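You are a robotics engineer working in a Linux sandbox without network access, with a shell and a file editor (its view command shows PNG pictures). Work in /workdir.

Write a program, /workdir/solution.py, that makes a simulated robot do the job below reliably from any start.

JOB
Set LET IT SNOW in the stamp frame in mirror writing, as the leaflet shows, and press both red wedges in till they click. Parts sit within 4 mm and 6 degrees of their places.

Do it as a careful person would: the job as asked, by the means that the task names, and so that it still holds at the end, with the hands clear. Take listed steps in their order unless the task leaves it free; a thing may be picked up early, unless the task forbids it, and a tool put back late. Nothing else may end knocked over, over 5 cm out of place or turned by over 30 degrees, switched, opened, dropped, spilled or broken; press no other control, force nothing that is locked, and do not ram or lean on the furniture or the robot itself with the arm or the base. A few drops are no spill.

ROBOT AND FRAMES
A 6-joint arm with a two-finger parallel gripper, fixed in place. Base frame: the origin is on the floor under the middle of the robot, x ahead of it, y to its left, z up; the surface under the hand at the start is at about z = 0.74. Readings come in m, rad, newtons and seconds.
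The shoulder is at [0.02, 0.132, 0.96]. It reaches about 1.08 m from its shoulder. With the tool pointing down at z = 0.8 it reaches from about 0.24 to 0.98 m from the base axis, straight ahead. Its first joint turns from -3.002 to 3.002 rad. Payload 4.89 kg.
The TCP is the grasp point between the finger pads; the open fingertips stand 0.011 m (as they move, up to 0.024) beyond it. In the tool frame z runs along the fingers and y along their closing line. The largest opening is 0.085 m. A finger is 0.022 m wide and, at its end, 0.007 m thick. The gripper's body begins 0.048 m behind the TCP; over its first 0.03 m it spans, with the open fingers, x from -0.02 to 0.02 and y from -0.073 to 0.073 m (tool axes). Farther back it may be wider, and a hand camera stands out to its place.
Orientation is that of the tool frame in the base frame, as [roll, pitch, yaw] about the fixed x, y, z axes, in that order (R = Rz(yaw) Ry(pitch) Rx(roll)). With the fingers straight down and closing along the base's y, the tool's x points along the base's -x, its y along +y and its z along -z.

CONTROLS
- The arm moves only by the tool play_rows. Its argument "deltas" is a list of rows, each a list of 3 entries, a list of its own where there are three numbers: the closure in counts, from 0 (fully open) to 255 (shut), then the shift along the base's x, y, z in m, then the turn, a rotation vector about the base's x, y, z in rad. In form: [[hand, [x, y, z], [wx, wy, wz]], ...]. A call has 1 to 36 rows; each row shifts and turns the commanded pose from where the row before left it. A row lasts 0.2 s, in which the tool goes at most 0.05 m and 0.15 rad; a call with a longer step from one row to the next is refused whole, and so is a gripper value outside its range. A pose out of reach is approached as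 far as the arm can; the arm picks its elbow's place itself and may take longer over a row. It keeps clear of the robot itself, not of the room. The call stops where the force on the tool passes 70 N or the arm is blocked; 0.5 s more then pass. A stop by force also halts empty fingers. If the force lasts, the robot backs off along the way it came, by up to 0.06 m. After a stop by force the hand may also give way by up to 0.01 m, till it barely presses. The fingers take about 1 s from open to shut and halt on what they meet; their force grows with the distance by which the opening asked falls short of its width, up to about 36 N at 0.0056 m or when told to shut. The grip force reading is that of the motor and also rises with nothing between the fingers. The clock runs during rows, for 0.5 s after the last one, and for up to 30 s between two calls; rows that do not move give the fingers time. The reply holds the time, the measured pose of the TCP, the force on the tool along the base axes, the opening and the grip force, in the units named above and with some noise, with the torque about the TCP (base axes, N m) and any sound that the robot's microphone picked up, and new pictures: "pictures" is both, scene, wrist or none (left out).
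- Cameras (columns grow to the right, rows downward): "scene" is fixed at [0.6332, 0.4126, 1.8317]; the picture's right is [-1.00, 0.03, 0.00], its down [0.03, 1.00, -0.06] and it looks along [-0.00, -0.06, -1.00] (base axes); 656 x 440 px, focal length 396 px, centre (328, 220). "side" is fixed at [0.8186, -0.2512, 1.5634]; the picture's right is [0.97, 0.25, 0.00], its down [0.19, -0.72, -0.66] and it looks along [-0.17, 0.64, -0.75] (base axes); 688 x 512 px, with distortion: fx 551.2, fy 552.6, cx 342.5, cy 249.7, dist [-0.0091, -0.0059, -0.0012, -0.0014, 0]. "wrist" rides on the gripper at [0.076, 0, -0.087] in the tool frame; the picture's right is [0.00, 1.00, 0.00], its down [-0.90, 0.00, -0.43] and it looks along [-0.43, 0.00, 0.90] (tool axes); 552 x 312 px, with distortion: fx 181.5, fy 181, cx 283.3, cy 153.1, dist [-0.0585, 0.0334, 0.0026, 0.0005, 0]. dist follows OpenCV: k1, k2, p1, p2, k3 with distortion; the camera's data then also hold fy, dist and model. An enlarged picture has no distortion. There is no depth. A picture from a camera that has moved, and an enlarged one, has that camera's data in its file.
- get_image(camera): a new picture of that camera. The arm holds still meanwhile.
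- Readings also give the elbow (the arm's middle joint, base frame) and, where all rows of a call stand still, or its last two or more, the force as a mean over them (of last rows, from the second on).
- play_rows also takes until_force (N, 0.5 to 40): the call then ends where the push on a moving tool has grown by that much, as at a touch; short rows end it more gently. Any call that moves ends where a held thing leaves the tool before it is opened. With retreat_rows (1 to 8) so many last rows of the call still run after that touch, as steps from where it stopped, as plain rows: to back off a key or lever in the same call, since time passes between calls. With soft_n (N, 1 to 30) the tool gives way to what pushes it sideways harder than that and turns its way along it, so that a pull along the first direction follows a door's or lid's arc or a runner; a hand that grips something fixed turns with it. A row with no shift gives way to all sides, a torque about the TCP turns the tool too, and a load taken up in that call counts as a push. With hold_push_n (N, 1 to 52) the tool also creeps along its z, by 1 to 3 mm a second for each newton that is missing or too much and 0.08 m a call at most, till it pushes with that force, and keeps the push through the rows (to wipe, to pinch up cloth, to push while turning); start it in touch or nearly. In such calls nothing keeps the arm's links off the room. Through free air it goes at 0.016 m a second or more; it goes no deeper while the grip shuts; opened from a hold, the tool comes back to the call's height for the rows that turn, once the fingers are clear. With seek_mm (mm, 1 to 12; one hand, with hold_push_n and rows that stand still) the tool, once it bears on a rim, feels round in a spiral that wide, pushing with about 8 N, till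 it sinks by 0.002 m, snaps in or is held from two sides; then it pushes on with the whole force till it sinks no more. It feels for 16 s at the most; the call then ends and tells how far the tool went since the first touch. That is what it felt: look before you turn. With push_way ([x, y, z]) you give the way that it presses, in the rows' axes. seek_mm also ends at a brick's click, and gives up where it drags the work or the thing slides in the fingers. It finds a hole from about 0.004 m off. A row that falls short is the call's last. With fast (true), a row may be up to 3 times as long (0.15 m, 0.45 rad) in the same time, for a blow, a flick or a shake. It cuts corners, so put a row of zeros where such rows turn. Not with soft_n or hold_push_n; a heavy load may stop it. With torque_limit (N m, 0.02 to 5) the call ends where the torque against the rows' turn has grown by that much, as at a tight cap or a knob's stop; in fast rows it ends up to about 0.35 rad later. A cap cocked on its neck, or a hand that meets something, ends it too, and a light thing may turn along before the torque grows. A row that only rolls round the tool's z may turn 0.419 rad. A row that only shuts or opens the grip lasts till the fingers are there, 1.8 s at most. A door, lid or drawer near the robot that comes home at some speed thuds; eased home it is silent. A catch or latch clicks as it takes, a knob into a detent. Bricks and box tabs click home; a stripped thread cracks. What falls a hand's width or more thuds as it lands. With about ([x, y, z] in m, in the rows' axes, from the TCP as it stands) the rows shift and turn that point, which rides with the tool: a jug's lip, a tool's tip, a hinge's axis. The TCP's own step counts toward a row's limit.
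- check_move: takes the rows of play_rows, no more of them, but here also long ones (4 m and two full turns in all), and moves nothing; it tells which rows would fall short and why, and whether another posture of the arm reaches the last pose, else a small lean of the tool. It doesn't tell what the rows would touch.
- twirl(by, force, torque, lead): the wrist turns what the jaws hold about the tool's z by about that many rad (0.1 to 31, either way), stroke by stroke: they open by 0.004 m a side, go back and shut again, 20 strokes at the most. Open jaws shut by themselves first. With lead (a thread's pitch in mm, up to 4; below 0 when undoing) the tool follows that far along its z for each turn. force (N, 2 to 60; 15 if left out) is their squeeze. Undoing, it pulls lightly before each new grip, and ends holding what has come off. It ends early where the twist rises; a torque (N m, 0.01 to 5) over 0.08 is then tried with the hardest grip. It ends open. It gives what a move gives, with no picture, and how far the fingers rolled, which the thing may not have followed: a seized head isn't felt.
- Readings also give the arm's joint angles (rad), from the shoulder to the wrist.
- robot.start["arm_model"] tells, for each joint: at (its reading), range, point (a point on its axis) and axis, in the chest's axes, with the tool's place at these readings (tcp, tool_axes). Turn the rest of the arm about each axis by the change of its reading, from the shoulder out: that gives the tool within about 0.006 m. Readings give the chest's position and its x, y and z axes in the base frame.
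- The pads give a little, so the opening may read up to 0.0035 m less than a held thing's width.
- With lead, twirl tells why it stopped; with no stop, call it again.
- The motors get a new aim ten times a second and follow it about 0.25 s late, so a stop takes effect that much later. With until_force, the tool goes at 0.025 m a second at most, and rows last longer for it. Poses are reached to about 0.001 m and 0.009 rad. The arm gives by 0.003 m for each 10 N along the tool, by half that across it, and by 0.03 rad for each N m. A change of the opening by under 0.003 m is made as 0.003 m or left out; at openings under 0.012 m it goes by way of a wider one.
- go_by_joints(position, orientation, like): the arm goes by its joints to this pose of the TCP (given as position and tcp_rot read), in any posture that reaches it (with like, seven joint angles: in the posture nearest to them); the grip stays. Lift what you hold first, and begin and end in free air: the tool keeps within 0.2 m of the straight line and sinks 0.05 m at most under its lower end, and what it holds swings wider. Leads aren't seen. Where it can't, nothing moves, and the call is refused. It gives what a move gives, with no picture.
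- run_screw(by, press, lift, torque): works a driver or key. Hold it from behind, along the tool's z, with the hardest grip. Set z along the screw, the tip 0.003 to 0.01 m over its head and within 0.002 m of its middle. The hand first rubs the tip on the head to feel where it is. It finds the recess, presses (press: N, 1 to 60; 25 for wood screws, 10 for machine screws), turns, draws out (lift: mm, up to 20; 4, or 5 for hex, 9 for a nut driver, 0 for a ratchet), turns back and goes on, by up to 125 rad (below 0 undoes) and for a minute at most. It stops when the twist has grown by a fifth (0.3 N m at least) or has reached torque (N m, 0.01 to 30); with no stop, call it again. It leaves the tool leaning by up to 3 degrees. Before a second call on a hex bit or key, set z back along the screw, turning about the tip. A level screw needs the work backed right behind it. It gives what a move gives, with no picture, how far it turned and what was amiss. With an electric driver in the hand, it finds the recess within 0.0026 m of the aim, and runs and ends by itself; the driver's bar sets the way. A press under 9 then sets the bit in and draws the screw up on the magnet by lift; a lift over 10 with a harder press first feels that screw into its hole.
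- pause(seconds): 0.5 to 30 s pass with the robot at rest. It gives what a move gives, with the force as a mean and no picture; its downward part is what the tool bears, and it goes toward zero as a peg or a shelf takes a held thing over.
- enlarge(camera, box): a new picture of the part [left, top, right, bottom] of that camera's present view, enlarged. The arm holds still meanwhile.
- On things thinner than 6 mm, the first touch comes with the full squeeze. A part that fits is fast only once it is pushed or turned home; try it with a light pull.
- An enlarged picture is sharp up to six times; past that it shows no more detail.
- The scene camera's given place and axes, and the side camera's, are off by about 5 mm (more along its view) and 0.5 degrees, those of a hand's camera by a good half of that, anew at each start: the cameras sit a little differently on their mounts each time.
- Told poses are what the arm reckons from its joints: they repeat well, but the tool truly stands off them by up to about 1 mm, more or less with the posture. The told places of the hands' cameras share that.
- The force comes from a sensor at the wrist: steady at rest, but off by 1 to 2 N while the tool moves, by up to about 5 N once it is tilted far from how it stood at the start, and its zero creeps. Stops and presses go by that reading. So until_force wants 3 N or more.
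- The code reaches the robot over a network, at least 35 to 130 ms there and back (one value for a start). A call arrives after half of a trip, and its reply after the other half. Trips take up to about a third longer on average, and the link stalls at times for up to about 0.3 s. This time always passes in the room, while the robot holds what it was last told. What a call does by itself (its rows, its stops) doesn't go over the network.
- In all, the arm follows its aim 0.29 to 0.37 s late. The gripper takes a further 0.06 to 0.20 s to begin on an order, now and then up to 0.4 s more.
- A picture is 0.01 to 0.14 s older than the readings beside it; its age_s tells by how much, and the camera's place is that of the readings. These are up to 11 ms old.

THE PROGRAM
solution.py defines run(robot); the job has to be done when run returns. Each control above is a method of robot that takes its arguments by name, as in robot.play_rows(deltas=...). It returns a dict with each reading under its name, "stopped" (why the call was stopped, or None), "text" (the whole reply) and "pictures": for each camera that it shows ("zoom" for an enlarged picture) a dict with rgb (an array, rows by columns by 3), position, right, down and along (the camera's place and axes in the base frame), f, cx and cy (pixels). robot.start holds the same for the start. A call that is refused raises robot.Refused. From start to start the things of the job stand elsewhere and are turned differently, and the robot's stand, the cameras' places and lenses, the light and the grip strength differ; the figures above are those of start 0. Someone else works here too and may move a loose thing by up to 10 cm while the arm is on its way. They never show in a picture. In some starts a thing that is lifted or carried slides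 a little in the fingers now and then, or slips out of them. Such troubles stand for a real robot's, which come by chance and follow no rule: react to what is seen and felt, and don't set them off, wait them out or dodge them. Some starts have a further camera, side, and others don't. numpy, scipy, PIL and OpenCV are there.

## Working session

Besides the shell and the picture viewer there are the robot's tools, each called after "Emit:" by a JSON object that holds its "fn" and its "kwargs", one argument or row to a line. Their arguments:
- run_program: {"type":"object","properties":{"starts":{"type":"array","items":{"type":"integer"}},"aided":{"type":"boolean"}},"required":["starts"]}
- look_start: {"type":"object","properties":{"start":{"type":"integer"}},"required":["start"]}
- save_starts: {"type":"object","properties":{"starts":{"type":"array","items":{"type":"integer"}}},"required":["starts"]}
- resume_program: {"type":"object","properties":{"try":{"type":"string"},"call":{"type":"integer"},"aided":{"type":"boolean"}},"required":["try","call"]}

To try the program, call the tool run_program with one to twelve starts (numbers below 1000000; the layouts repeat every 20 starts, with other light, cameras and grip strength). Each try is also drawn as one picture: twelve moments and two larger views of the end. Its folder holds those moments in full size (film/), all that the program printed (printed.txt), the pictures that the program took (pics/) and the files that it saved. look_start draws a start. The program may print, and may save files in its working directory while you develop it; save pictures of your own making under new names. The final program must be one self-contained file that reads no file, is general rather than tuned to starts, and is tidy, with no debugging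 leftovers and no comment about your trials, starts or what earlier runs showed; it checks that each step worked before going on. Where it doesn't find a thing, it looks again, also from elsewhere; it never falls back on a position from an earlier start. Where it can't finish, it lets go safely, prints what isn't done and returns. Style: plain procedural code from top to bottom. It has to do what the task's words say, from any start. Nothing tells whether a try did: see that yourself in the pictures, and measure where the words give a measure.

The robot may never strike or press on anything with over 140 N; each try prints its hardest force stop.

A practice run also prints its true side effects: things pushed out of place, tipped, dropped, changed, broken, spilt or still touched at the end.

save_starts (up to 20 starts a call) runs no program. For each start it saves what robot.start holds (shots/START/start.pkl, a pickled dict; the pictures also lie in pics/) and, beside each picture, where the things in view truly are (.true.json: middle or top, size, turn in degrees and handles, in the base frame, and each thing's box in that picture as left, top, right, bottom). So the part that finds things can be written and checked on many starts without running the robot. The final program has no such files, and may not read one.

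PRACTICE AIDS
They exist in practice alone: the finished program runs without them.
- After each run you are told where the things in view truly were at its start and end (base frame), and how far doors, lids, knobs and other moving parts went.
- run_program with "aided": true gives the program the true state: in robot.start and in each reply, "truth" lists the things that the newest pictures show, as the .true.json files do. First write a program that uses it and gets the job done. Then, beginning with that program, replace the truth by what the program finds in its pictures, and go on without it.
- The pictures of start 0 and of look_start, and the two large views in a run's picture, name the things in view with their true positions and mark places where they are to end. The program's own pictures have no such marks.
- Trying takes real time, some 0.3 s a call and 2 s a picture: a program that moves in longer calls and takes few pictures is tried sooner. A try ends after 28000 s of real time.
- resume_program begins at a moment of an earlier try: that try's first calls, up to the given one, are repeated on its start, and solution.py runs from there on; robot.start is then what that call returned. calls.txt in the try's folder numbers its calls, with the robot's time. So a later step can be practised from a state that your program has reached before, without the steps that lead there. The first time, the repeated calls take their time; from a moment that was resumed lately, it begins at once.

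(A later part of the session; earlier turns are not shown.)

```bash
cd /workdir && cat src/a_models.py src/b_fit.py
```

```text
"""Sets LET IT SNOW in the stamp frame in mirror writing and presses both wedges home.

Poses are 4 x 4 matrices in the base frame, in metres.  The origin of a part is the middle of its
body; the origin of the frame is the middle of its floor, with the red marks on the -y side.
"""
from functools import cache
from itertools import product
from types import SimpleNamespace

import cv2
import numpy as np
from scipy.optimize import least_squares
from scipy.spatial.transform import Rotation

MM = 0.001
DEG = np.pi / 180
X, Y, Z = np.eye(3)


# ---------------------------------------------------------------- geometry

def pose(position=(0, 0, 0), rotvec=(0, 0, 0)):
    matrix = np.eye(4)
    matrix[:3, :3] = Rotation.from_rotvec(rotvec).as_matrix()
    matrix[:3, 3] = position
    return matrix


def inverse(matrix):
    return np.linalg.inv(matrix)


def carry(matrix, points):
    return np.asarray(points) @ matrix[:3, :3].T + matrix[:3, 3]


def shifted(matrix, shift):
    return pose(shift) @ matrix


def turned(matrix, rotvec, pivot=None):
    """The pose turned about the base's axes, round its own origin or round a pivot."""
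    pivot = matrix[:3, 3] if pivot is None else pivot
    return pose(pivot, rotvec) @ pose(-pivot) @ matrix


def rotvec_between(start, end):
    return Rotation.from_matrix(end[:3, :3] @ start[:3, :3].T).as_rotvec()


def apart(first, second):
    """The level distance between two poses."""
    return np.linalg.norm(first[:2, 3] - second[:2, 3])


def heading(vector):
    return np.arctan2(vector[1], vector[0])


def level(angle):
    return np.array([np.cos(angle), np.sin(angle), 0.0])


def wrap(angle):
    return (angle + np.pi) % (2 * np.pi) - np.pi


def unit(vector):
    return vector / np.maximum(np.linalg.norm(vector, axis=-1, keepdims=True), 1e-12)


def solid(rings, middle=(0, 0, 0)):
    """A convex body through level rectangles, each given as (z, half x, half y) in mm."""
    signs = np.array([[1, 1], [-1, 1], [-1, -1], [1, -1]])
    corners = np.array([[[*(sign * ring[1:]), ring[0]] for sign in signs] for ring in np.array(rings, float)])
    corners = (corners + middle) * MM
    bands = [[unit(np.cross(low[(k + 1) % 4] - low[k], high[k] - low[k])) for k in range(4)]
             for low, high in zip(corners, corners[1:])]
    faces = [[-Z] * 4] + bands + [[Z] * 4]
    edges = [(ring[k], ring[(k + 1) % 4], faces[i][k], faces[i + 1][k])
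             for i, ring in enumerate(corners) for k in range(4)]
    edges += [(corners[i][k], corners[i + 1][k], band[k - 1], band[k])
              for i, band in enumerate(bands) for k in range(4)]
    normals = np.array([-Z, Z] + [normal for band in bands for normal in band])
    corners = corners.reshape(-1, 3)
    return SimpleNamespace(corners=corners, edges=edges, normals=normals, offsets=(corners @ normals.T).max(0))


def box(x, y, z):
    """A box over three (low, high) ranges in mm."""
    half = np.ptp(x) / 2, np.ptp(y) / 2
    return solid([(z[0], *half), (z[1], *half)], (np.mean(x), np.mean(y), 0))


def outline(half_x, half_y, z, middle=(0, 0)):
    """The four edges of a level rectangle in mm that is seen from above."""
    return [(a, b, Z, Z) for a, b, _, _ in solid([(z, half_x, half_y), (z + 1, half_x, half_y)], (*middle, 0)).edges[:4]]


def model(solids, edges, spacing):
    """Points spread along the edges, with the solids that may hide them."""
    rows = []
    for a, b, first, second in edges:
        length = np.linalg.norm(b - a)
        count = int(round(length / spacing))
        rows += [(a + (b - a) * (k + 0.5) / count, (b - a) / count * 0.35, first, second) for k in range(count)]
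    points, spans, first, second = np.array(rows).transpose(1, 0, 2)
    return SimpleNamespace(solids=solids, points=points, spans=spans, first=first, second=second)


def solids_model(solids, spacing):
    return model(solids, [edge for body in solids for edge in body.edges], spacing)


def part_model(rings, spacing=4 * MM):
    shape = solids_model([solid(rings)], spacing)
    shape.half = shape.solids[0].corners.max(0)
    return shape


def thing(shape, where):
    return SimpleNamespace(shape=shape, pose=where)


def extent(shape, where):
    """Half the size of a part along the axes in which its pose is given."""
    return np.abs(where[:3, :3]) @ shape.half


def lowest(things):
    return min(carry(one.pose, one.shape.points)[:, 2].min() for one in things)


def gap(things, others):
    """About how far the things are from the others; below zero where they overlap."""
    least = 1.0
    for pair in product(things, others):
        for one, other in (pair, pair[::-1]):
            points = carry(inverse(other.pose) @ one.pose, one.shape.points)
            least = min([least] + [(points @ body.normals.T - body.offsets).max(1).min() for body in other.shape.solids])
    return least


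# ---------------------------------------------------------------- the things of the job

TABLE = 0.74
WORK_RADIUS = 0.55
FLOOR = 6 * MM
WALL = 12 * MM
INSIDE_X, INSIDE_Y = 73.2 * MM, 57 * MM
POCKET_X = 36 * MM
TRAY_FLOOR, TRAY_RIM = 4.8 * MM, 12 * MM
RELIEF = 2.5 * MM

STAMP = part_model([(-12.5, 10.5, 13.5), (-11, 12, 15), (11.9, 12, 15), (12.5, 11.4, 14.4)])
BLANK = part_model([(-12, 10.8, 13.8), (-10, 12, 15), (11.5, 12, 15), (12, 11.5, 14.5)])
BAR = part_model([(-7.5, 71.3, 7.8), (-5.5, 72.5, 9), (7, 72.5, 9), (7.5, 72, 8.5)], 6 * MM)
WEDGE = part_model([(-12, 15.5, 5.4), (-4, 18, 8), (11, 18, 8), (12, 17, 7)], 3 * MM)

WALLS = [box((-85, 85), (57, 69), (0, 12)), box((-85, 85), (-69, -57), (0, 12)),
         box((-85, -73.2), (-69, 69), (0, 12)), box((73.2, 85), (-69, 69), (0, 12))]
RIBS = [box((x - 2.5, x + 2.5), (-57, -51), (0, 12)) for x in (-57, -15, 15, 57)]
FRAME = model(WALLS + RIBS, outline(85, 69, 11.7) + outline(73.2, 57, 11.7) + outline(73.2, 57, 0) + outline(85, 69, 0)
              + outline(12, 3, 12.2, (-36, -63)) + outline(12, 3, 12.2, (36, -63)), 6 * MM)

# Colours relative to the table's, as logarithms of red / green, green / blue and brightness, with their spreads.
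WOOD = (0.14, 0.18, 0.1), (0.05, 0.06, 0.4)
BARE = (0, 0, 0), (0.04, 0.04, 0.4)
GREY = (0.03, -0.02, 0.0), (0.035, 0.04, 0.3)
BROWN = (0.31, 0.24, -0.6), (0.08, 0.08, 0.4)
RED = (1.0, 0.07, -0.5), (0.35, 0.15, 0.7)
BLACK = (0.02, -0.03, -0.7), (0.06, 0.06, 0.2)
TIMBER = (0.24, 0.34, -0.1), (0.06, 0.06, 0.5)
PAPER_SPREAD = (0.012, 0.016, 0.07)


def snowflake():
    arms = [level((90 + 60 * k) * DEG) for k in range(6)]
    twigs = [[5.6 * arm, 5.6 * arm + 3.3 * level(heading(arm) + side * 45 * DEG)] for arm in arms for side in (1, -1)]
    return [np.array(line)[:, :2] for line in [[0 * arm, 8.7 * arm] for arm in arms] + twigs]


HALF_S = np.array([(0, 0), (3.5, 1.2), (5.6, 4.5), (3.5, 7.8), (0, 9), (-4.5, 7)])

# The mirrored signs on the stamps: the width of the stroke and its lines, in mm.
SIGNS = {
    "L": (4, [[(5, 9), (5, -9), (-5.5, -9)]]),
    "E": (4, [[(-5, 9), (5, 9), (5, -9), (-5, -9)], [(5, 0), (-3, 0)]]),
    "T": (4, [[(-6, 9), (6, 9)], [(0, 9), (0, -9)]]),
    "I": (4, [[(0, 9), (0, -9)]]),
    "S": (4, [HALF_S, -HALF_S]),
    "N": (4, [[(-6, 9), (-6, -9), (6, 9), (6, -9)]]),
    "O": (4, [[level(angle)[:2] * (6.5, 9) for angle in np.linspace(0, 2 * np.pi, 25)]]),
    "W": (3.2, [[(-8.2, 9.5), (-4.3, -8.5), (0, 3.7), (4.3, -8.5), (8.2, 9.5)]]),
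    "snowflake": (1.8, snowflake()),
}
ONE_WAY_UP = ("L", "E", "T", "W")

# The rows as seen from above with the red marks nearest, from left to right.
ROWS = [["T", "I", "blank", "T", "E", "L"], ["snowflake", "W", "O", "N", "S", "snowflake"]]


# ---------------------------------------------------------------- pictures

def make_view(picture, camera_pose, table_colour=1.0):
    """A picture without distortion, with its camera's pose and with colours relative to the table's."""
    rgb = (cv2.GaussianBlur(picture["rgb"].astype(np.float32), (0, 0), 0.7) + 10) / table_colour
    return SimpleNamespace(rgb=rgb, pose=camera_pose, f=picture["f"], hand=[],
                           centre=np.array([picture["cx"], picture["cy"]]), size=np.array(rgb.shape[1::-1]))


def told_pose(picture):
    matrix = pose(picture["position"])
    axes = np.column_stack([picture["right"], picture["down"], picture["along"]])
    matrix[:3, :3] = Rotation.from_matrix(axes).as_matrix()
    return matrix


def project(view, points):
    local = (np.asarray(points) - view.pose[:3, 3]) @ view.pose[:3, :3]
    return view.centre + view.f * local[..., :2] / np.maximum(local[..., 2:], 0.01)


def onto_plane(view, pixels, height):
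    flat = (np.asarray(pixels, float) - view.centre) / view.f
    rays = np.concatenate([flat, np.ones_like(flat[..., :1])], -1) @ view.pose[:3, :3].T
    return view.pose[:3, 3] + rays * (height - view.pose[2, 3]) / np.minimum(rays[..., 2:], -0.2)


def in_picture(view, pixels, border=0):
    return ((pixels >= border) & (pixels < view.size - border)).all(-1)


def sample(image, pixels):
    """The image's values at a two-dimensional grid of pixels."""
    return cv2.remap(image, (pixels - 0.5).astype(np.float32), None, cv2.INTER_LINEAR, borderMode=cv2.BORDER_REPLICATE)


def rectified(view, plane, half, cell):
    """What the view shows of a plane round its origin; rows follow the plane's y and columns its x."""
    x, y = ((np.arange(count) - (count - 1) / 2) * cell for count in np.rint(2 * np.asarray(half) / cell).astype(int))
    return sample(view.rgb, project(view, carry(plane, np.dstack([*np.meshgrid(x, y), np.zeros((len(y), len(x)))]))))


def pixel_size(view, point):
    return max((point - view.pose[:3, 3]) @ view.pose[:3, 2], 0.01) / view.f


def hidden(view, points, things, margin):
    """Which points the things hide from the camera, when grown by the margin."""
    result = np.zeros(len(points), bool)
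    for one in things:
        local = carry(inverse(one.pose), np.vstack([view.pose[:3, 3], points]))
        for body in one.shape.solids:
            room = body.offsets + margin - local[1:] @ body.normals.T
            rate = (local[0] - local[1:]) @ body.normals.T
            rate[np.abs(rate) < 1e-9] = 1e-9
            enter = np.where(rate < 0, room / rate, 0).max(1)
            leave = np.where(rate > 0, room / rate, 1).min(1)
            result |= np.maximum(enter, 0) < np.minimum(leave, 1)
    return result


# ---------------------------------------------------------------- fitting a shape to the edges in a picture

CONTRASTS = np.float32([[1 / 3, 1 / 3, 1 / 3], [1.5, -1.5, 0], [0, 1.5, -1.5]]).T
STEP = 0.5


def edge_profiles(view, shape, where, reach, blockers):
    """For each visible edge point: its pixel, the way across the edge, and the contrast along that way."""
    points = carry(where, shape.points)
    sight = unit(view.pose[:3, 3] - points) @ where[:3, :3]
    first, second = (sight * shape.first).sum(1) > 0.03, (sight * shape.second).sum(1) > 0.03
    pixels = project(view, points)
    spans = project(view, points + shape.spans @ where[:3, :3].T) - pixels
    keep = (first | second) & in_picture(view, pixels, 3) & (np.linalg.norm(spans, axis=1) > 0.4)
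    keep &= ~hidden(view, points, [thing(shape, where)], -0.4 * MM) & ~hidden(view, points, [*view.hand, *blockers], 0.5 * MM)
    if keep.sum() < 8:
        return None
    pixels, spans = pixels[keep], spans[keep]
    across = unit(spans[:, ::-1] * [1, -1])
    half = int((reach / pixel_size(view, where[:3, 3]) + 2) / STEP)
    offsets = np.arange(-half - 1, half + 2) * STEP
    line = pixels[:, None] + across[:, None] * offsets[:, None]
    rgb = np.mean([sample(view.rgb, line + spans[:, None] * along) for along in np.linspace(-1, 1, 5)], 0)
    around = cv2.GaussianBlur(rgb, (0, 1), 6 / STEP, borderType=cv2.BORDER_REPLICATE)[:, 1:-1]
    slope = np.linalg.norm((rgb[:, 2:] - rgb[:, :-2]) / around @ CONTRASTS, axis=2) / (2 * STEP)
    return SimpleNamespace(view=view, points=shape.points[keep], pixels=pixels, across=across, half=half,
                           slope=slope, rim=(first != second)[keep])


def edge_offsets(edges, spread):
    """The offset in pixels of the likeliest edge at each point, and how clear it is (0 to 1)."""
    slope = edges.slope
    peaks = (slope[:, 1:-1] >= slope[:, :-2]) & (slope[:, 1:-1] > slope[:, 2:])
    offsets = np.arange(1 - edges.half, edges.half) * STEP
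    clear = slope[:, 1:-1] ** 2 / (slope[:, 1:-1] ** 2 + 0.02 ** 2)
    best = (peaks * clear * slope[:, 1:-1] ** 0.3 * np.exp(-0.5 * (offsets / spread) ** 2)).argmax(1)
    rows = np.arange(len(slope))
    before, at, after = slope[rows, best], slope[rows, best + 1], slope[rows, best + 2]
    fine = np.clip(0.5 * (before - after) / np.minimum(before - 2 * at + after, -1e-9), -0.5, 0.5)
    return offsets[best] + fine * STEP, (clear * peaks)[rows, best]


def displaced(where, twist):
    return shifted(turned(where, twist[3:]), twist[:3])


def edge_rates(edges, where, freedoms):
    """How many pixels each edge point moves across its edge for each freedom."""
    moved = [project(edges.view, carry(displaced(where, 0.01 * twist), edges.points)) for twist in freedoms]
    return np.stack([((pixels - edges.pixels) * edges.across).sum(1) * 100 for pixels in moved], 1)


def shift_freedom(vector):
    return np.r_[vector, 0, 0, 0]


def turn_freedom(rotvec):
    return np.r_[0, 0, 0, rotvec]


def search(view, shape, where, freedoms, counts, blockers=()):
    """The best pose on a grid that reaches as far as each freedom's length to both sides."""
    freedoms = np.array(freedoms)
    radius = np.linalg.norm(shape.points, axis=1).max()
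    reach = np.linalg.norm(np.linalg.norm(freedoms * [1, 1, 1, radius, radius, radius], axis=1))
    edges = edge_profiles(view, shape, where, 1.3 * reach, blockers)
    if edges is None:
        return where
    rates = edge_rates(edges, where, freedoms) / STEP
    blur = max(1.0, 0.7 * max(np.abs(rates[:, k]).mean() / (counts[k] // 2) for k in range(len(counts))))
    contrast = (edges.slope / (edges.slope + 0.05)).astype(np.float32)
    contrast = cv2.GaussianBlur(contrast, (0, 1), blur) - cv2.GaussianBlur(contrast, (0, 1), 4 * blur + 6)
    grid = np.array(list(product(*[np.linspace(-1, 1, count) for count in counts])), np.float32)
    index = np.clip(np.rint(grid @ rates.T.astype(np.float32)).astype(int) + edges.half, 0, 2 * edges.half)
    scores = contrast[np.arange(len(rates)), index].sum(1)
    return displaced(where, grid[scores.argmax()] @ freedoms)


def refine(views, shape, where, freedoms, blockers=()):
    """The pose drawn onto the nearest edges, and the share of the shape's rim that lies on one."""
    freedoms = np.array(freedoms)
    for tolerance in np.array([1.0, 0.7, 0.5, 0.35, 0.35]) * MM:
        rates, misses, weights, rim = [], [], [], []
        for view in views:
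            edges = edge_profiles(view, shape, where, 3 * tolerance, blockers)
            if edges is not None:
                size = pixel_size(view, where[:3, 3])
                spread = max(tolerance / size, 1.0)
                offsets, clear = edge_offsets(edges, spread)
                rates.append(edge_rates(edges, where, freedoms) / spread)
                misses.append(offsets / spread)
                weights.append(clear / (1 + (offsets / spread) ** 4))
                rim.append(edges.rim | ~edges.rim.any())
        if not rates:
            return where, 0.0
        rates, misses, weights, rim = (np.concatenate(part) for part in (rates, misses, weights, rim))
        normal = rates.T @ (rates * weights[:, None]) + 0.5 * np.eye(len(freedoms))
        where = displaced(where, np.linalg.solve(normal, rates.T @ (weights * misses)) @ freedoms)
    return where, float(weights[rim].mean())


FREE = [shift_freedom(axis * 2 * MM) for axis in (X, Y, Z)] + [turn_freedom(axis * 3 * DEG) for axis in (X, Y, Z)]


def resting(slide, spin, rise=0.0):
    """The freedoms of a thing that lies on something."""
    freedoms = [shift_freedom(X * slide), shift_freedom(Y * slide), turn_freedom(Z * spin)]
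    return freedoms + [shift_freedom(Z * rise)] if rise else freedoms
```

```bash
cd /workdir && cat src/c_find.py src/d_stray.py src/e_arm.py src/f_look.py
```

```text
# ---------------------------------------------------------------- finding things in a picture

TINTS = np.float32([[1, -1, 0], [0, 1, -1], [1 / 3, 1 / 3, 1 / 3]]).T
CELL = 2 * MM
SIGN_CELL = 0.5 * MM
HALF_TURN = pose(rotvec=Z * np.pi)

QUARTER_TURNS = [pose(rotvec=rotvec) for rotvec in Rotation.create_group("O").as_rotvec()]
UPRIGHT = np.eye(4)
ON_FRONT, ON_FLANK, ON_HEAD = pose(rotvec=X * np.pi / 2), pose(rotvec=Y * np.pi / 2), pose(rotvec=X * np.pi)

# For each family of parts: its shape, its colour, and the ways in which it usually lies and in which it may fall.
FAMILIES = {
    "stamp": (STAMP, WOOD, [UPRIGHT], [ON_FLANK, ON_FRONT, ON_HEAD]),
    "blank": (BLANK, GREY, [UPRIGHT], [ON_FRONT]),
    "bar": (BAR, BROWN, [UPRIGHT], [ON_FRONT]),
    "wedge": (WEDGE, RED, [ON_FRONT, UPRIGHT], [ON_FLANK, ON_HEAD]),
}


def likeness(rgb, colour):
    """How well each pixel has the colour, from 0 to 1."""
    miss = (((np.log(rgb) @ TINTS - np.float32(colour[0])) / np.float32(colour[1])) ** 2).sum(-1)
    return 1 / (1 + (miss / 5) ** 2)


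def colour_share(view, plane, half, colour, blockers=()):
    """How much of what can be seen of a rectangle has the colour."""
    points = carry(plane, [(x * half[0], y * half[1], 0) for x, y in product(np.linspace(-0.9, 0.9, 13), repeat=2)])
    match = likeness(sample(view.rgb, project(view, points)[None]), colour)[0]
    shown = ~hidden(view, points, [*view.hand, *blockers], -1.5 * MM)
    return float(match[shown].sum() / max(shown.sum(), 10))


def rectangles(view, middle, radius, half, colour, least):
    """The poses of level rectangles of this size and colour round the middle, the clearest first."""
    reach = radius + np.hypot(*half[:2]) + 3 * CELL
    rgb = cv2.resize(rectified(view, pose(middle), (reach, reach), CELL / 2), None, fx=0.5, fy=0.5, interpolation=cv2.INTER_AREA)
    layers = np.dstack([cv2.GaussianBlur(np.log(rgb) @ CONTRASTS, (0, 0), 0.7), likeness(rgb, colour)])
    centre, size = (len(rgb) - 1) / 2, rgb.shape[:2]
    cells = np.rint(np.asarray(half[:2]) / CELL).astype(int)
    best, yaws = np.zeros(size, np.float32), np.zeros(size)
    for yaw in range(0, 180, 6 if half[0] < 30 * MM else 3):
        warp = cv2.getRotationMatrix2D((centre, centre), yaw, 1)
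        first, second, third, match = cv2.split(cv2.warpAffine(layers, warp, size))
        score = 0
        for axis, kernel in enumerate([(1, 2 * cells[1] - 1), (2 * cells[0] - 1, 1)]):
            slope = np.sqrt(sum(cv2.Sobel(layer, -1, 1 - axis, axis, ksize=1) ** 2 for layer in (first, second, third)))
            edge, inside = cv2.blur(slope / (slope + 0.06), kernel), cv2.blur(match, kernel)
            for side in (1, -1):
                score += np.sqrt(np.abs(np.roll(edge, side * cells[axis], 1 - axis) ** 2
                                        * np.roll(inside, side * (cells[axis] - 1), 1 - axis)))
        score = cv2.warpAffine(score / 4, warp, size, flags=cv2.WARP_INVERSE_MAP | cv2.INTER_LINEAR)
        yaws[score > best] = yaw * DEG
        best = np.maximum(best, score)
    rows, columns = np.nonzero((best > least) & (best == cv2.dilate(best, np.ones((7, 7)))))
    found = sorted(zip(best[rows, columns], (columns - centre) * CELL, (rows - centre) * CELL, yaws[rows, columns]), reverse=True)
    return [pose(middle + [x, y, 0], Z * yaw) for _, x, y, yaw in found if np.hypot(x, y) < radius]


def sign_picture(width, lines):
    canvas = np.zeros((224, 176), np.uint8)
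    for line in lines:
        cv2.polylines(canvas, [np.int32(np.array(line) * 8 + (88, 112))], False, 255, int(width * 8))
    return cv2.GaussianBlur(cv2.resize(canvas, (44, 56), interpolation=cv2.INTER_AREA).astype(np.float32), (0, 0), 1)


SIGN_PICTURES = {name: sign_picture(*sign) for name, sign in SIGNS.items()}


def read_sign(view, where):
    """How well the sign on a stamp can be read, its name, and the stamp's pose with the sign upright."""
    face = where @ pose(Z * (STAMP.half[2] + 0.7 * RELIEF))
    readings = []
    for turn in (UPRIGHT, HALF_TURN):
        ink = np.clip(np.log(rectified(view, face @ turn, (12 * MM, 15 * MM), SIGN_CELL)) @ np.float32([1, -2, 1]), 0.1, 0.7)
        readings += [(float(cv2.matchTemplate(ink, picture, cv2.TM_CCOEFF_NORMED).max()), name, where @ turn)
                     for name, picture in SIGN_PICTURES.items() if ink.max() > 0.3]
    return max(readings, key=lambda reading: reading[0], default=(0.0, "stamp", where))


def spill(view, part, colours, blockers):
    """The share of the part's surroundings, just outside its rim, that has one of the colours."""
    ring = carry(part.pose, part.shape.points + np.sign(part.shape.points) * 3 * MM)
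    match = np.max([likeness(sample(view.rgb, project(view, ring)[None]), colour)[0] for colour in colours], 0)
    beyond = 2 * ring - view.pose[:3, 3]
    outside = ~hidden(view, beyond, [part], 1.5 * MM)
    return float(match[outside & ~hidden(view, beyond, blockers, 1.5 * MM)].sum() / max(outside.sum(), 1))


def judged(view, family, where, edge_score, blockers):
    """The part at this pose, scored by its edges, its sign or colour, and its surroundings."""
    shape, colour = FAMILIES[family][:2]
    part = SimpleNamespace(name=family, family=family, shape=shape, pose=where)
    sight = unit(view.pose[:3, 3] - where[:3, 3]) @ where[:3, :3]
    if family == "stamp" and sight[2] > 0.35:
        share, part.name, part.pose = read_sign(view, where)
    else:
        face = max(QUARTER_TURNS, key=lambda turn: turn[:3, 2] @ sight)
        half = extent(shape, inverse(face))
        share = colour_share(view, where @ face @ pose(Z * half[2]), half[:2] - 2 * MM, colour, blockers)
    alone = 1 - spill(view, part, [TIMBER] if family == "blank" else [TIMBER, colour], blockers)
    seen = in_picture(view, project(view, carry(where, shape.points))).mean()
    part.score = float(edge_score * min(1, share / 0.8) * min(1, alone / 0.9) * seen)
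    return part


def fit_part(view, family, foot, stance, blockers):
    """The part that stands in this stance about on this foot."""
    shape, _, usual, _ = FAMILIES[family]
    where = foot @ pose(Z * extent(shape, stance)[2]) @ stance
    where = search(view, shape, where, resting(6 * MM, 6 * DEG), (13, 13, 7), blockers)
    where, score = refine([view], shape, where, resting(2 * MM, 2 * DEG), blockers)
    return judged(view, family, where, score if any(stance is one for one in usual) else 0.87 * score, blockers)


def best_fit(view, family, foot, stances, blockers):
    """The likeliest part about on this foot, in any of the stances and any quarter turn."""
    fits = [fit_part(view, family, foot @ pose(rotvec=Z * k * np.pi / 2), stance, blockers)
            for stance in stances for k in range(2 if abs(stance[2, 2]) > 0.5 else 4)]
    return max(fits, key=lambda part: part.score)


def find_parts(view, middle, radius, family, stances, leaflet, blockers):
    """The parts of a family that lie round the middle and at its height, the surest first."""
    shape, colour = FAMILIES[family][:2]
    parts = []
    for stance in stances:
        half = extent(shape, stance)
        tops = rectangles(view, middle + Z * 2 * half[2], radius, half, colour, 0.3)
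        feet = [shifted(top, -Z * 2 * half[2]) for top in tops]
        feet = [foot for foot in feet if not hidden(view, foot[None, :3, 3], leaflet, 8 * MM)[0]]
        parts += [best_fit(view, family, foot, [stance], blockers) for foot in feet[:30]]
    kept = []
    for part in sorted(parts, key=lambda part: -part.score):
        if part.score > 0.1 and not any(covers(other, part.pose[:3, 3], 5 * MM) for other in kept + blockers):
            kept.append(part)
    return kept


def covers(part, point, margin):
    return (np.abs(carry(inverse(part.pose), point)) < part.shape.half + margin).all(-1)


def contents(frame, seats):
    return [thing(seat.shape, frame @ seat.filled) for seat in seats if seat.filled is not None]


def fit_frame(view, where, seats):
    """How red the frame's marks are about at this pose, how well its edges fit, and the pose that fits best."""
    depth = [shift_freedom(unit(where[:3, 3] - view.pose[:3, 3]) * 15 * MM)]
    where = search(view, FRAME, where, resting(15 * MM, 3 * DEG) + depth, (21, 21, 7, 7), contents(where, seats))
    where, score = refine([view], FRAME, where, resting(2 * MM, 2 * DEG) + depth, contents(where, seats))
    marks = [colour_share(view, where @ pose([x, -63 * MM, WALL]), (9 * MM, 2 * MM), RED) for x in (-POCKET_X, POCKET_X)]
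    return np.mean(marks), score, where


def find_frame(view, middle, radius, seats):
    """The frame's pose, or None."""
    for top in rectangles(view, np.r_[middle[:2], TABLE + FLOOR + WALL], radius, (85 * MM, 69 * MM), BLACK, 0.15)[:5]:
        fits = [fit_frame(view, top @ pose(-Z * WALL) @ turn, seats) for turn in (UPRIGHT, HALF_TURN)]
        marks, score, where = max(fits, key=lambda fit: fit[0] * fit[1])
        if score > 0.45 and marks > 0.4:
            return where
    return None


def find_leaflet(view, middle):
    """The space that the leaflet takes up, as a list of one thing, or of none."""
    away = heading(middle - FIRST_AXIS)
    behind = np.log(rectified(view, pose(middle + 0.28 * level(away), Z * away), (0.06, 0.12), CELL)).reshape(-1, 3) @ TINTS
    colour = np.median(behind[behind[:, 2] >= np.percentile(behind[:, 2], 75)], 0)
    paper = likeness(cv2.blur(rectified(view, pose(middle), (WORK_RADIUS, WORK_RADIUS), CELL), (3, 3)), (colour, PAPER_SPREAD)) > 0.5
    paper = cv2.morphologyEx(np.uint8(paper), cv2.MORPH_OPEN, np.ones((3, 3)))
    paper = cv2.morphologyEx(paper, cv2.MORPH_CLOSE, np.ones((7, 7)))
    outlines = cv2.findContours(paper, cv2.RETR_EXTERNAL, cv2.CHAIN_APPROX_SIMPLE)[0]
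    hull = max((cv2.convexHull(points) for points in outlines), key=cv2.contourArea, default=None)
    if hull is None or not 0.025 < cv2.contourArea(hull) * CELL ** 2 < 0.35:
        return []
    corners = (hull[:, 0] - (len(paper) - 1) / 2) * CELL + middle[:2]
    feet = []
    for yaw in away + np.arange(-135, -45) * DEG:
        along, back = (corners @ pose(rotvec=Z * yaw)[:2, :2]).T
        front = along[back < back.min() + 10 * MM]
        feet.append((np.ptp(front), pose(Z * TABLE, Z * yaw) @ pose([(front.min() + front.max()) / 2, back.min(), 0])))
    width = max(width for width, _ in feet)
    widest = [foot for span, foot in feet if span > width - 10 * MM]
    half = 215 + abs(width / 2 / MM - 210)
    sheet = solids_model([box((-half, half), (0, 100), (0, 310))], 15 * MM)
    return [thing(sheet, widest[len(widest) // 2] @ pose(rotvec=-X * 30 * DEG))]


def find_trays(view, middle):
    """The rims of the trays."""
    rgb = cv2.blur(rectified(view, pose(middle + Z * TRAY_RIM), (WORK_RADIUS, WORK_RADIUS), CELL), (3, 3))
    tinted = (rgb[..., 0] < 0.85 * rgb[..., 1:].max(2)) & (rgb.max(2) < 1.3)
    hues = [cv2.morphologyEx(np.uint8(tinted & (rgb.argmax(2) == hue)), cv2.MORPH_OPEN, np.ones((3, 3))) for hue in (1, 2)]
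    trays = []
    for points in [points for hue in hues for points in cv2.findContours(hue, cv2.RETR_EXTERNAL, cv2.CHAIN_APPROX_SIMPLE)[0]]:
        centre, size, yaw = cv2.minAreaRect(points)
        x, y = np.array(size) * CELL / MM / 2
        if min(x, y) > 90 and max(x, y) < 170:
            rim = solids_model([box(*spans, (0, TRAY_RIM / MM)) for side in (1, -1) for spans in
                                [((-x, x), (side * (y - 6), side * y)), ((side * (x - 6), side * x), (-y, y))]], 10 * MM)
            rim.half = np.array([x, y, 50]) * MM
            trays.append(thing(rim, pose(middle + np.r_[np.array(centre) - (len(rgb) - 1) / 2, 0] * CELL, Z * yaw * DEG)))
    return trays


# ---------------------------------------------------------------- finding a part that may lie in any way

def edge_field(view, blur):
    """The edges in a picture as complex numbers: their clearness, at twice the angle of the way across them."""
    layers = np.log(view.rgb) @ CONTRASTS
    field = ((cv2.Sobel(layers, -1, 1, 0) + 1j * cv2.Sobel(layers, -1, 0, 1)) ** 2).sum(2) / 64
    field /= np.abs(field) + 0.015 ** 2
    return (cv2.GaussianBlur(field.real, (0, 0), blur) + 1j * cv2.GaussianBlur(field.imag, (0, 0), blur)) * blur ** 0.5


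def lookup(image, pixels):
    return image[tuple(np.clip(pixels[..., 1 - axis].astype(int), 0, image.shape[axis] - 1) for axis in (0, 1))]


def block_scores(view, block, places, turns, colours, blur):
    """How well a plain block fits the picture in each of many poses."""
    points = places[:, None] + block.points @ turns.transpose(0, 2, 1)
    pixels = project(view, points)
    spans = (project(view, points + block.spans @ turns.transpose(0, 2, 1)) - pixels) @ [1, 1j]
    camera = np.einsum("ni,nij->nj", view.pose[:3, 3] - places, turns)
    shown = np.any([camera @ side.T > (block.points * side).sum(1) for side in (block.first, block.second)], 0)
    field = edge_field(view, blur / pixel_size(view, places[0]))
    edges = -(lookup(field, pixels) * spans.conj() ** 2).real / (np.abs(spans) ** 2 + 0.1)
    inside = lookup(np.max([likeness(view.rgb, colour) for colour in colours], 0), 0.75 * pixels + 0.25 * pixels.mean(1)[:, None])
    return (edges * shown).sum(1) / shown.sum(1) * (0.2 + inside.mean(1))


def find_stray(views, guess, floor, known, random):
    """The part that best fits all the views, in any pose near the guess and clear of the known parts."""
    shape, colour = FAMILIES[guess.family][:2]
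    block = solids_model([box(*np.outer(shape.half / MM, (-1, 1)))], shape.half.max() / 2 if shape is not BAR else 15 * MM)
    colours = [colour, RED] if shape is STAMP else [colour]
    swing = 1 / np.sqrt(shape.half @ shape.half - shape.half ** 2)

    def scores(places, turns, blur):
        clear = places[:, 2] - np.abs(turns[:, 2]) @ shape.half > floor - 3 * MM
        for one in known:
            clear &= ~covers(one, places, 0.7 * shape.half.min())
        return clear * np.mean([block_scores(view, block, places, turns, colours, blur) for view in views], 0)

    def scattered(turns, spread):
        return turns @ Rotation.from_rotvec(random.normal(size=(len(turns), 3)) * swing * spread).as_matrix()

    places = np.r_[guess.pose[:2, 3], floor] + random.uniform((-40, -40, 6), (40, 40, 46), (200000, 3)) * MM
    tint = np.min([lookup(cv2.blur(np.max([likeness(view.rgb, one) for one in colours], 0), (21, 21)), project(view, places))
                   for view in views], 0)
    for one in known:
        tint *= ~covers(one, places, 0.7 * shape.half.min())
    places = places[np.argsort(-np.minimum(tint, 0.7) * random.uniform(0.3, 1, len(tint)))[:30000]]
    turns = scattered(np.tile(guess.pose[:3, :3], (len(places), 1, 1)), 20 * MM)
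    best = np.argsort(-scores(places, turns, 2.5 * MM))[:300]
    places, turns = places[best], turns[best]
    for spread in np.geomspace(2.5, 0.4, 14) * MM:
        places, turns = np.repeat(places, 24, 0), np.repeat(turns, 24, 0)
        moved = np.arange(len(places)) % 24 > 0
        places[moved] += random.normal(size=(moved.sum(), 3)) * spread
        turns[moved] = scattered(turns[moved], spread)
        merit = scores(places, turns, max(spread, 0.6 * MM)).reshape(-1, 24)
        best = np.argsort(-merit.max(1))[:len(merit) * 4 // 5]
        best = 24 * best + merit.argmax(1)[best]
        places, turns = places[best], turns[best]
    fits = []
    alike = [turn for turn in QUARTER_TURNS if np.abs(extent(shape, turn) - shape.half).max() < 2 * MM]
    for place, rotation in zip(places[:3], turns):
        for turn in alike:
            where = pose(place, Rotation.from_matrix(rotation).as_rotvec()) @ turn
            where, score = refine(views, shape, where, FREE, known)
            seen = [judged(view, guess.family, where, score, known) for view in views]
            part = max(seen, key=lambda one: (one.name != one.family, one.score))
            part.score = np.mean([one.score for one in seen]) * (1 if part.name != part.family or shape is not STAMP else 0.9)
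            fits.append(part)
    return max(fits, key=lambda part: part.score)


# ---------------------------------------------------------------- moving the arm

FIRST_AXIS = np.array([0.06, 0.0, 0.96])
WRIST_OFFSET, WRIST_LINK, HAND_LENGTH, ARM_LENGTH = 0.133, 0.1, 0.242, 0.8
WRIST_LIMIT = 2.95
BODY_RADIUS, NEAREST_RADIUS = 0.4, 0.3


class Setback(Exception):
    """A step did not go as it should."""


def downward(position, yaw, lean=(0, 0, 0)):
    """The tool's pose with the fingers down and its x along the yaw, then leaned."""
    return pose(position, lean) @ pose(rotvec=Z * yaw) @ pose(rotvec=X * np.pi)


def lean_of(tool):
    return unit(np.cross(-Z, tool[:3, 2])) * np.arccos(np.clip(-tool[2, 2], -1, 1))


def radius_of(position):
    return np.linalg.norm((position - FIRST_AXIS)[:2])


def neutral_yaw(position):
    """The tool's yaw at which the last joint stands in the middle of its range."""
    return heading(position - FIRST_AXIS) - np.arcsin(WRIST_OFFSET / radius_of(position)) + np.pi


def wrist_angle(tool):
    return wrap(neutral_yaw(tool[:3, 3]) - heading(turned(tool, -lean_of(tool))[:3, 0]))


def reachable(tool):
    wrist = carry(tool, -Z * HAND_LENGTH)
    if radius_of(wrist) < 1.5 * WRIST_OFFSET:
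        return False
    side = level(neutral_yaw(wrist) - np.pi / 2)
    stretch = np.linalg.norm(wrist - WRIST_OFFSET * side - WRIST_LINK * unit(np.cross(tool[:3, 2], side)) - FIRST_AXIS)
    return 0.18 < stretch < ARM_LENGTH and abs(wrist_angle(tool)) < WRIST_LIMIT - np.linalg.norm(lean_of(tool))


def between(start, goal, count):
    """Poses along the straight line, wide of the robot's body and with the last joint in its range."""
    first, last = (np.r_[tool[:3, 3], wrist_angle(tool), lean_of(tool)] for tool in (start, goal))
    nearest = min(BODY_RADIUS, radius_of(first[:3]), radius_of(last[:3]))
    poses = []
    for state in np.linspace(first, last, count + 1):
        position = state[:3] + level(heading(state[:3] - FIRST_AXIS)) * max(nearest - radius_of(state[:3]), 0)
        poses.append(downward(position, neutral_yaw(position) - state[3], state[4:]))
    return poses


def path(start, goal, step):
    """The poses after the start, no more than the step and one row's turn apart."""
    coarse = between(start, goal, 12)
    rows = max(max(np.linalg.norm((b - a)[:3, 3]) / step, np.linalg.norm(rotvec_between(a, b)) / 0.13)
               for a, b in zip(coarse, coarse[1:]))
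    return between(start, goal, int(12 * rows) + 1)[1:]


def take_readings(arm, reply):
    arm.reply = reply
    arm.tool = pose(reply["position"], Rotation.from_euler("xyz", reply["tcp_rot"]).as_rotvec())


def play(arm, poses, **options):
    """Runs through the poses and tells whether the arm got to the last one."""
    for first in range(0, len(poses), 36):
        chunk = poses[first:first + 36]
        rows = [[arm.closure, (goal - start)[:3, 3].tolist(), rotvec_between(start, goal).tolist()]
                for start, goal in zip([arm.aim] + chunk, chunk)]
        take_readings(arm, arm.robot.play_rows(deltas=rows, **options))
        miss = np.r_[(arm.tool - chunk[-1])[:3, 3], rotvec_between(chunk[-1], arm.tool)]
        arrived = not arm.reply["stopped"] and np.linalg.norm(miss[:3]) < 4 * MM
        # The aim is drawn towards the measured pose, so that the two never drift apart.
        arm.aim = displaced(chunk[-1], miss / 4) if arrived else arm.tool
        if arm.held:
            arm.held.part.pose = arm.tool @ arm.held.grip
        if arm.held and arm.reply["grip_width"] < 8 * MM:
            name, arm.held = arm.held.part.name, None
            raise Setback(f"the {name} slipped out of the fingers")
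        if not arrived:
            return False
    return True


def move(arm, goal, step=0.04):
    """Goes to the goal through free air."""
    if not play(arm, path(arm.aim, goal, step)):
        raise Setback(f"the arm did not get where it was sent ({arm.reply['stopped']})")


def nudge(arm, shift):
    move(arm, shifted(arm.aim, shift), step=12 * MM)


def feel(arm, goal, force=3.5, step=1.2 * MM):
    """Goes slowly towards the goal and tells whether something stopped the hand."""
    return not play(arm, path(arm.aim, goal, step), until_force=force)


# ---------------------------------------------------------------- the hand

WIDE_OPEN = 85 * MM
CAMERA_BODY = solids_model([box((62, 102), (-16, 16), (-120, -78))], 8 * MM)


def fingertip(opening):
    """How far the fingertips stand beyond the TCP."""
    return np.interp(opening / MM, [0, 10, 18, 28, 35, 45, 65, 85], [24.2, 24.7, 24.6, 24, 23.1, 21.9, 17.9, 11.1]) * MM


@cache
def gripper_shape(opening_mm):
    tip, inner = fingertip(opening_mm * MM) / MM, opening_mm / 2
    solids = [box((-52, 52), (-48, 48), (-190, -70)), box((-20, 20), (-inner - 35, inner + 35), (-78, -48))]
    for side in (1, -1):
        solids += [box((-11, 11), (side * inner, side * (inner + thickness)), span) for thickness, span in
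                   [(7, (tip - 6, tip)), (13.5, (tip - 38, tip - 6)), (30, (-48, tip - 38))]]
    return solids_model(solids, 4 * MM)


def gripper(tool, opening):
    return thing(gripper_shape(round(opening / MM)), tool)


def hand(tool, opening):
    return [gripper(tool, opening), thing(CAMERA_BODY, tool)]


def load(arm, tool):
    return [thing(arm.held.shape, tool @ arm.held.grip)] if arm.held else []


def set_opening(arm, opening):
    """Drives the fingers to an opening; at zero they shut with their whole force."""
    closure = int(np.clip(round((85.4 * MM - opening) / (0.334 * MM)), 0, 255))
    if closure != arm.closure:
        arm.closure = closure
        play(arm, [arm.aim] * 3)


# ---------------------------------------------------------------- looking

def enlarged(arm, camera, corners):
    return arm.robot.enlarge(camera=camera, box=[int(round(value)) for value in corners])["pictures"]["zoom"]


def table_colour(view, middle, half):
    """The commonest colour round the middle."""
    colours = rectified(view, pose(middle), (half, half), half / 40).reshape(-1, 3)
    tints = np.log(colours) @ TINTS / BARE[1]
    near = np.linalg.norm(tints[::37, None] - tints, axis=2) < 0.7
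    return np.median(colours[near[near.sum(1).argmax()]], 0)


def scene_view(arm, camera_pose):
    """A sharp picture of the work area, put together from enlarged parts of the scene camera's view."""
    picture = arm.robot.get_image(camera="scene")["pictures"]["scene"]
    plain = make_view(picture, camera_pose)
    middle = onto_plane(plain, plain.centre, TABLE)
    zoom = int(np.ceil(pixel_size(plain, middle) / (0.75 * MM)))
    whole = {key: zoom * picture[key] for key in ("f", "cx", "cy")}
    whole["rgb"] = cv2.resize(picture["rgb"].astype(np.float32), None, fx=zoom, fy=zoom)
    tile = plain.size / zoom
    for corner in product(range(zoom), repeat=2):
        low, high = np.floor(corner * tile).astype(int), np.minimum(np.ceil((corner + np.ones(2)) * tile).astype(int), plain.size)
        if np.linalg.norm(onto_plane(plain, np.clip(plain.centre, low, high), TABLE) - middle) < WORK_RADIUS:
            part = enlarged(arm, "scene", np.r_[low, high])
            exposure = picture["rgb"][low[1]:high[1], low[0]:high[0]].mean((0, 1)) / part["rgb"].mean((0, 1))
            scale = whole["f"] / part["f"]
            warp = np.array([[scale, 0, whole["cx"] - 0.5 - scale * (part["cx"] - 0.5)],
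                             [0, scale, whole["cy"] - 0.5 - scale * (part["cy"] - 0.5)]])
            cv2.warpAffine(np.float32(part["rgb"] * exposure), warp, whole["rgb"].shape[1::-1], whole["rgb"],
                           cv2.INTER_LINEAR, cv2.BORDER_TRANSPARENT)
    view = make_view(whole, camera_pose)
    view.rgb /= table_colour(view, middle, 0.3)
    return view


def wrist_view(arm, point, half):
    """An enlarged picture from the hand's camera that reaches at least so far round the point."""
    plain = make_view(arm.robot.start["pictures"]["wrist"], arm.tool @ arm.mount)
    span = plain.size * np.clip(2 * half / pixel_size(plain, point) / plain.size[1], 1 / 6, 1)
    low = np.clip(project(plain, point) - span / 2, 0, plain.size - span)
    view = make_view(enlarged(arm, "wrist", np.r_[low, low + span]), plain.pose, arm.table_colour)
    view.hand = [gripper(arm.tool, arm.reply["grip_width"])]
    return view
```

```bash
cd /workdir && cat src/g_bench.py
```

```text
# ---------------------------------------------------------------- getting about over the table

CARRY_HEIGHT, WARY_HEIGHT = TABLE + 48 * MM, TABLE + 85 * MM


def outward(position):
    return level(heading(position - FIRST_AXIS))


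def height_over(parts):
    return max([CARRY_HEIGHT] + [carry(part.pose, part.shape.points)[:, 2].max() + 10 * MM for part in parts])


def raised(arm, tool):
    """The pose lifted till the hand and its load pass over all the parts."""
    return shifted(tool, Z * max(arm.safe_height - lowest(hand(tool, 0) + load(arm, tool)), 0))


def within_reach(tool):
    """The pose leaned outward about the fingertips as far as the arm needs to get there."""
    axis, tips = np.cross(outward(tool[:3, 3]), Z), carry(tool, Z * fingertip(0))
    leaned = [turned(tool, axis * lean * DEG, tips) for lean in range(0, 30, 3)]
    return next((one for one in leaned if reachable(one)), tool)


def pulled_back(tool, distance):
    position = tool[:3, 3] - outward(tool[:3, 3]) * np.clip(radius_of(tool[:3, 3]) - BODY_RADIUS, 0, distance)
    return downward(position, neutral_yaw(position) - wrist_angle(tool), lean_of(tool))


def travel(arm, bench, goal):
    """Goes up, and then over the parts and wide of the leaflet to the goal."""
    above = raised(arm, arm.aim)
    if above[2, 3] > arm.aim[2, 3] + 2 * MM:
        move(arm, above, step=12 * MM)
    routes = [[goal]] + [[pulled_back(above, distance), pulled_back(goal, distance), goal] for distance in (0.06, 0.15)]

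    def leeway(route):
        tools = [tool for start, end in zip([above] + route, route) for tool in between(start, end, 10)]
        return min(gap([one for tool in tools for one in hand(tool, WIDE_OPEN) + load(arm, tool)], bench.leaflet), 15 * MM)

    for stop in max(routes, key=lambda route: round(leeway(route) / (3 * MM))):
        move(arm, stop)


def clearest(bench, tools):
    """The first pose within reach at which the open hand is well clear of the leaflet, or else the clearest."""
    return max(tools, key=lambda tool: (reachable(tool), min(gap(hand(tool, WIDE_OPEN), bench.leaflet), 15 * MM)))


def placed(bench):
    return contents(bench.frame, bench.seats)


def obstacles(bench, but=None):
    loose = [part for part in bench.parts if part is not but]
    return [thing(FRAME, bench.frame)] + placed(bench) + loose + bench.trays + bench.leaflet


def in_frame(bench, position, margin=0.0):
    return bool((np.abs(carry(inverse(bench.frame), position)[:2]) < np.array([INSIDE_X, INSIDE_Y]) + margin).all())


def ground(bench, position):
    """The height of the surface under a place."""
    on_tray = any(covers(tray, position, 0) for tray in bench.trays)
    return bench.frame[2, 3] - (0 if in_frame(bench, position) else FLOOR - TRAY_FLOOR * on_tray)


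def grounded(view, bench, part):
    """The part's pose moved along the line of sight till it rests on the surface."""
    sight = part.pose[:3, 3] - view.pose[:3, 3]
    return shifted(part.pose, sight / sight[2] * (ground(bench, part.pose[:3, 3]) - lowest([part])))


# ---------------------------------------------------------------- knowing where things are

FRAME_CORNERS = np.array(list(product((-85, 85), (-69, 69), (6,)))) * MM

# The last joint's angle, the TCP's height over the frame, and the frame's middle along the tool's x and y.
CALIBRATION_VIEWS = [(0, 0.14, 0.025, 0), (1.1, 0.1, 0.03, 0.04), (2.2, 0.13, 0.04, 0), (0.4, 0.08, 0.05, -0.04),
                     (-1.1, 0.15, -0.02, -0.03), (-2.2, 0.1, 0.04, 0.03)]


def park(arm, bench, choice):
    """Takes the arm out of the scene camera's way, to the best place or a later choice."""
    view = make_view(arm.robot.start["pictures"]["scene"], bench.scene_pose)
    headings = np.clip(heading(bench.middle - FIRST_AXIS) + np.array([-40, 0, 40]) * DEG, -1.1, 1.1)
    spots = [FIRST_AXIS + BODY_RADIUS * level(angle) for angle in headings]
    spots.sort(key=lambda spot: -np.linalg.norm(
        onto_plane(view, project(view, [spot, spot + 0.3 * Z]), TABLE) - bench.middle, axis=1).min())
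    spot = spots[choice % len(spots)]
    travel(arm, bench, downward(spot, neutral_yaw(spot)))


def overview(arm, bench, choice):
    """The scene camera's view with the arm out of the way, and the frame's pose in it."""
    park(arm, bench, choice)
    view = scene_view(arm, bench.scene_pose)
    frame = find_frame(view, bench.middle, 0.4, bench.seats)
    if frame is None:
        raise Setback("the frame was not found")
    bench.leaflet = find_leaflet(view, frame[:3, 3] - Z * FLOOR)
    return view, frame


def over(place, angle, height, ahead=0.0, aside=0.0):
    """A pose of the tool over a place, with the last joint at an angle."""
    return within_reach(downward(place + Z * height, neutral_yaw(place) - angle) @ pose([-ahead, -aside, 0]))


def sight_frame(arm, bench):
    """Finds the frame from close by, and takes the table's colour from its surroundings."""
    travel(arm, bench, over(bench.frame[:3, 3], *CALIBRATION_VIEWS[0]))
    set_opening(arm, WIDE_OPEN)
    arm.table_colour = 1.0
    view = wrist_view(arm, bench.frame[:3, 3], 0.2)
    arm.table_colour = table_colour(view, bench.frame[:3, 3], 0.14)
    view.rgb /= arm.table_colour
    frame = find_frame(view, bench.frame[:3, 3], 0.12, bench.seats)
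    if frame is None:
        raise Setback("the frame is not where it was seen")
    bench.frame = shifted(frame, Z * (bench.frame - frame)[2, 3])


def touch_floor(arm, bench):
    """Feels for the height of the frame's floor."""
    set_opening(arm, 0)
    tool = over(bench.frame[:3, 3], 0, fingertip(0))
    travel(arm, bench, raised(arm, tool))
    move(arm, shifted(tool, Z * 20 * MM))
    touched = feel(arm, shifted(tool, -Z * 10 * MM))
    height = lowest([gripper(arm.tool, 0)]) + 0.3 * MM
    nudge(arm, Z * 45 * MM)
    if not touched:
        raise Setback("the frame's floor was not felt")
    bench.frame[2, 3] = height


def adjust(shots, mount, frame):
    """The camera's mount and the frame's pose that suit the shots better, and how far the shots then disagree."""
    sights = []
    for tool, view in shots:
        view.pose = tool @ mount
        where = search(view, FRAME, frame, resting(15 * MM, 2 * DEG, 12 * MM), (21, 21, 5, 9))
        tilts = [turn_freedom(X * DEG), turn_freedom(Y * DEG)]
        where, score = refine([view], FRAME, where, resting(3 * MM, 2 * DEG, 3 * MM) + tilts)
        if score > 0.5:
            sights.append((tool, carry(inverse(view.pose) @ where, FRAME_CORNERS)))
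    if len(sights) < 4:
        raise Setback("the frame was not seen clearly")

    def corrected(change):
        return mount @ pose(change[:3], change[3:6]), displaced(frame, np.r_[change[6:8], 0, 0, 0, change[8]])

    def misses(change):
        new_mount, new_frame = corrected(change)
        return np.ravel([carry(tool @ new_mount, seen) - carry(new_frame, FRAME_CORNERS) for tool, seen in sights])

    fit = least_squares(misses, np.zeros(9), loss="soft_l1", f_scale=0.5 * MM, x_scale=MM)
    return *corrected(fit.x), np.median(np.abs(fit.fun))


def calibrate(arm, bench):
    """Works out how the hand's camera sits, from views of the frame all round."""
    set_opening(arm, WIDE_OPEN)
    shots, mount, frame = [], arm.mount, bench.frame
    for stand in CALIBRATION_VIEWS:
        travel(arm, bench, over(frame[:3, 3], *stand))
        shots.append((arm.tool, wrist_view(arm, frame[:3, 3], 0.13)))
    for _ in range(3):
        mount, frame, disagreement = adjust(shots, mount, frame)
    if disagreement > 0.6 * MM:
        raise Setback("the views of the frame do not agree")
    arm.mount, bench.frame = mount, frame


def locate_frame(arm, bench, choice):
    """Finds the frame; the first time, it also brings the hand's camera into line with the arm."""
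    frame = overview(arm, bench, choice)[1]
    bench.frame = shifted(frame, Z * ((bench.frame[2, 3] if arm.calibrated else TABLE + FLOOR) - frame[2, 3]))
    sight_frame(arm, bench)
    if not arm.calibrated:
        touch_floor(arm, bench)
        calibrate(arm, bench)
        arm.calibrated = True
    check_frame(arm, bench)


def check_frame(arm, bench):
    """Corrects the frame's place by a look from where the hand is."""
    view = wrist_view(arm, bench.frame[:3, 3], 0.11)
    blockers = load(arm, arm.tool) + placed(bench)
    where = search(view, FRAME, bench.frame, resting(3 * MM, 1 * DEG), (9, 9, 3), blockers)
    where, score = refine([view], FRAME, where, resting(2 * MM, 1 * DEG), blockers)
    if score < 0.4:
        raise Setback("the frame is not where it was")
    bench.frame = where


def free_spot(view, bench):
    """A bare place on the table in front of the frame, for setting a part down."""
    middle = bench.frame[:3, 3] - Z * FLOOR
    back = -outward(middle)
    spots = [middle + back * way + np.cross(Z, back) * side for way in (0.15, 0.18, 0.21) for side in (0, -0.06, 0.06)]

    def merit(spot):
        crowding = sum(max(0.13 - apart(part.pose, pose(spot)), 0) for part in bench.parts)
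        bare = colour_share(view, pose(spot), (0.08, 0.08), BARE)
        return bare - 10 * crowding - 10 * max(BODY_RADIUS + 0.02 - radius_of(spot), 0) - abs(radius_of(spot) - 0.5)

    return max(spots, key=merit)


def wanted(bench, family):
    """How many parts of the family are neither set nor known to lie somewhere."""
    return (sum(seat.family == family and seat.filled is None for seat in bench.seats)
            - sum(part.family == family for part in bench.parts))


def look_round(arm, bench, guess):
    """The part near a guess, in whatever way it lies, from views all round it; or None."""
    place = np.r_[guess.pose[:2, 3], bench.frame[2, 3]]
    views = []
    for angle in (-2, 0, 2):
        travel(arm, bench, clearest(bench, [over(place, angle + turn, 0.13, -0.02) for turn in (0, -0.5, 0.5)]))
        set_opening(arm, WIDE_OPEN)
        views.append(wrist_view(arm, place + Z * 20 * MM, guess.shape.half.max() + 50 * MM))
    known = placed(bench) + [part for part in bench.parts if part is not guess]
    part = find_stray(views, guess, place[2] - FLOOR, known, bench.random)
    return part if part.score > 0.5 else None


def spot_parts(arm, bench, choice):
    """Adds what the scene camera shows to the known things, and gives the doubtful finds."""
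    view, frame = overview(arm, bench, choice)
    if apart(frame, bench.frame) > 30 * MM or abs(rotvec_between(frame, bench.frame)[2]) > 3 * DEG:
        raise Setback("the frame has been moved")
    view.pose = bench.scene_pose = shifted(bench.scene_pose, (bench.frame - frame)[:3, 3])
    middle = bench.frame[:3, 3] - Z * FLOOR
    bench.leaflet = find_leaflet(view, middle)
    bench.trays = max(bench.trays, find_trays(view, middle), key=len)
    doubts = []
    for family, (_, _, usual, fallen) in FAMILIES.items():
        found, known = [], placed(bench) + bench.parts
        for stances in (usual, usual + fallen):
            if sum(part.score > 0.75 for part in found) < wanted(bench, family):
                found = find_parts(view, middle + Z * TRAY_FLOOR, WORK_RADIUS, family, stances, bench.leaflet, known)
                found = [part for part in found if radius_of(part.pose[:3, 3]) > NEAREST_RADIUS]
        for part in found:
            part.pose = grounded(view, bench, part)
        sure = [part for part in found if part.score > 0.6][:wanted(bench, family)]
        bench.parts += sure
        doubts += found[len(sure):]
    bench.stage = free_spot(view, bench)
    return doubts


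def survey(arm, bench, choice):
    """Finds the parts that are still to be set: from above with the arm here and there, then from close by."""
    bench.parts = []
    doubts = spot_parts(arm, bench, choice)
    for other in (choice + 1, choice + 2):
        if len(bench.trays) < 2 or any(wanted(bench, family) for family in FAMILIES):
            doubts = spot_parts(arm, bench, other) + doubts
    doubts = sorted((part for part in doubts if wanted(bench, part.family)), key=lambda part: -part.score)
    for guess in bench.handled[-1:] + doubts[:4]:
        if wanted(bench, guess.family):
            part = look_round(arm, bench, guess)
            bench.parts += [part] if part else []
```

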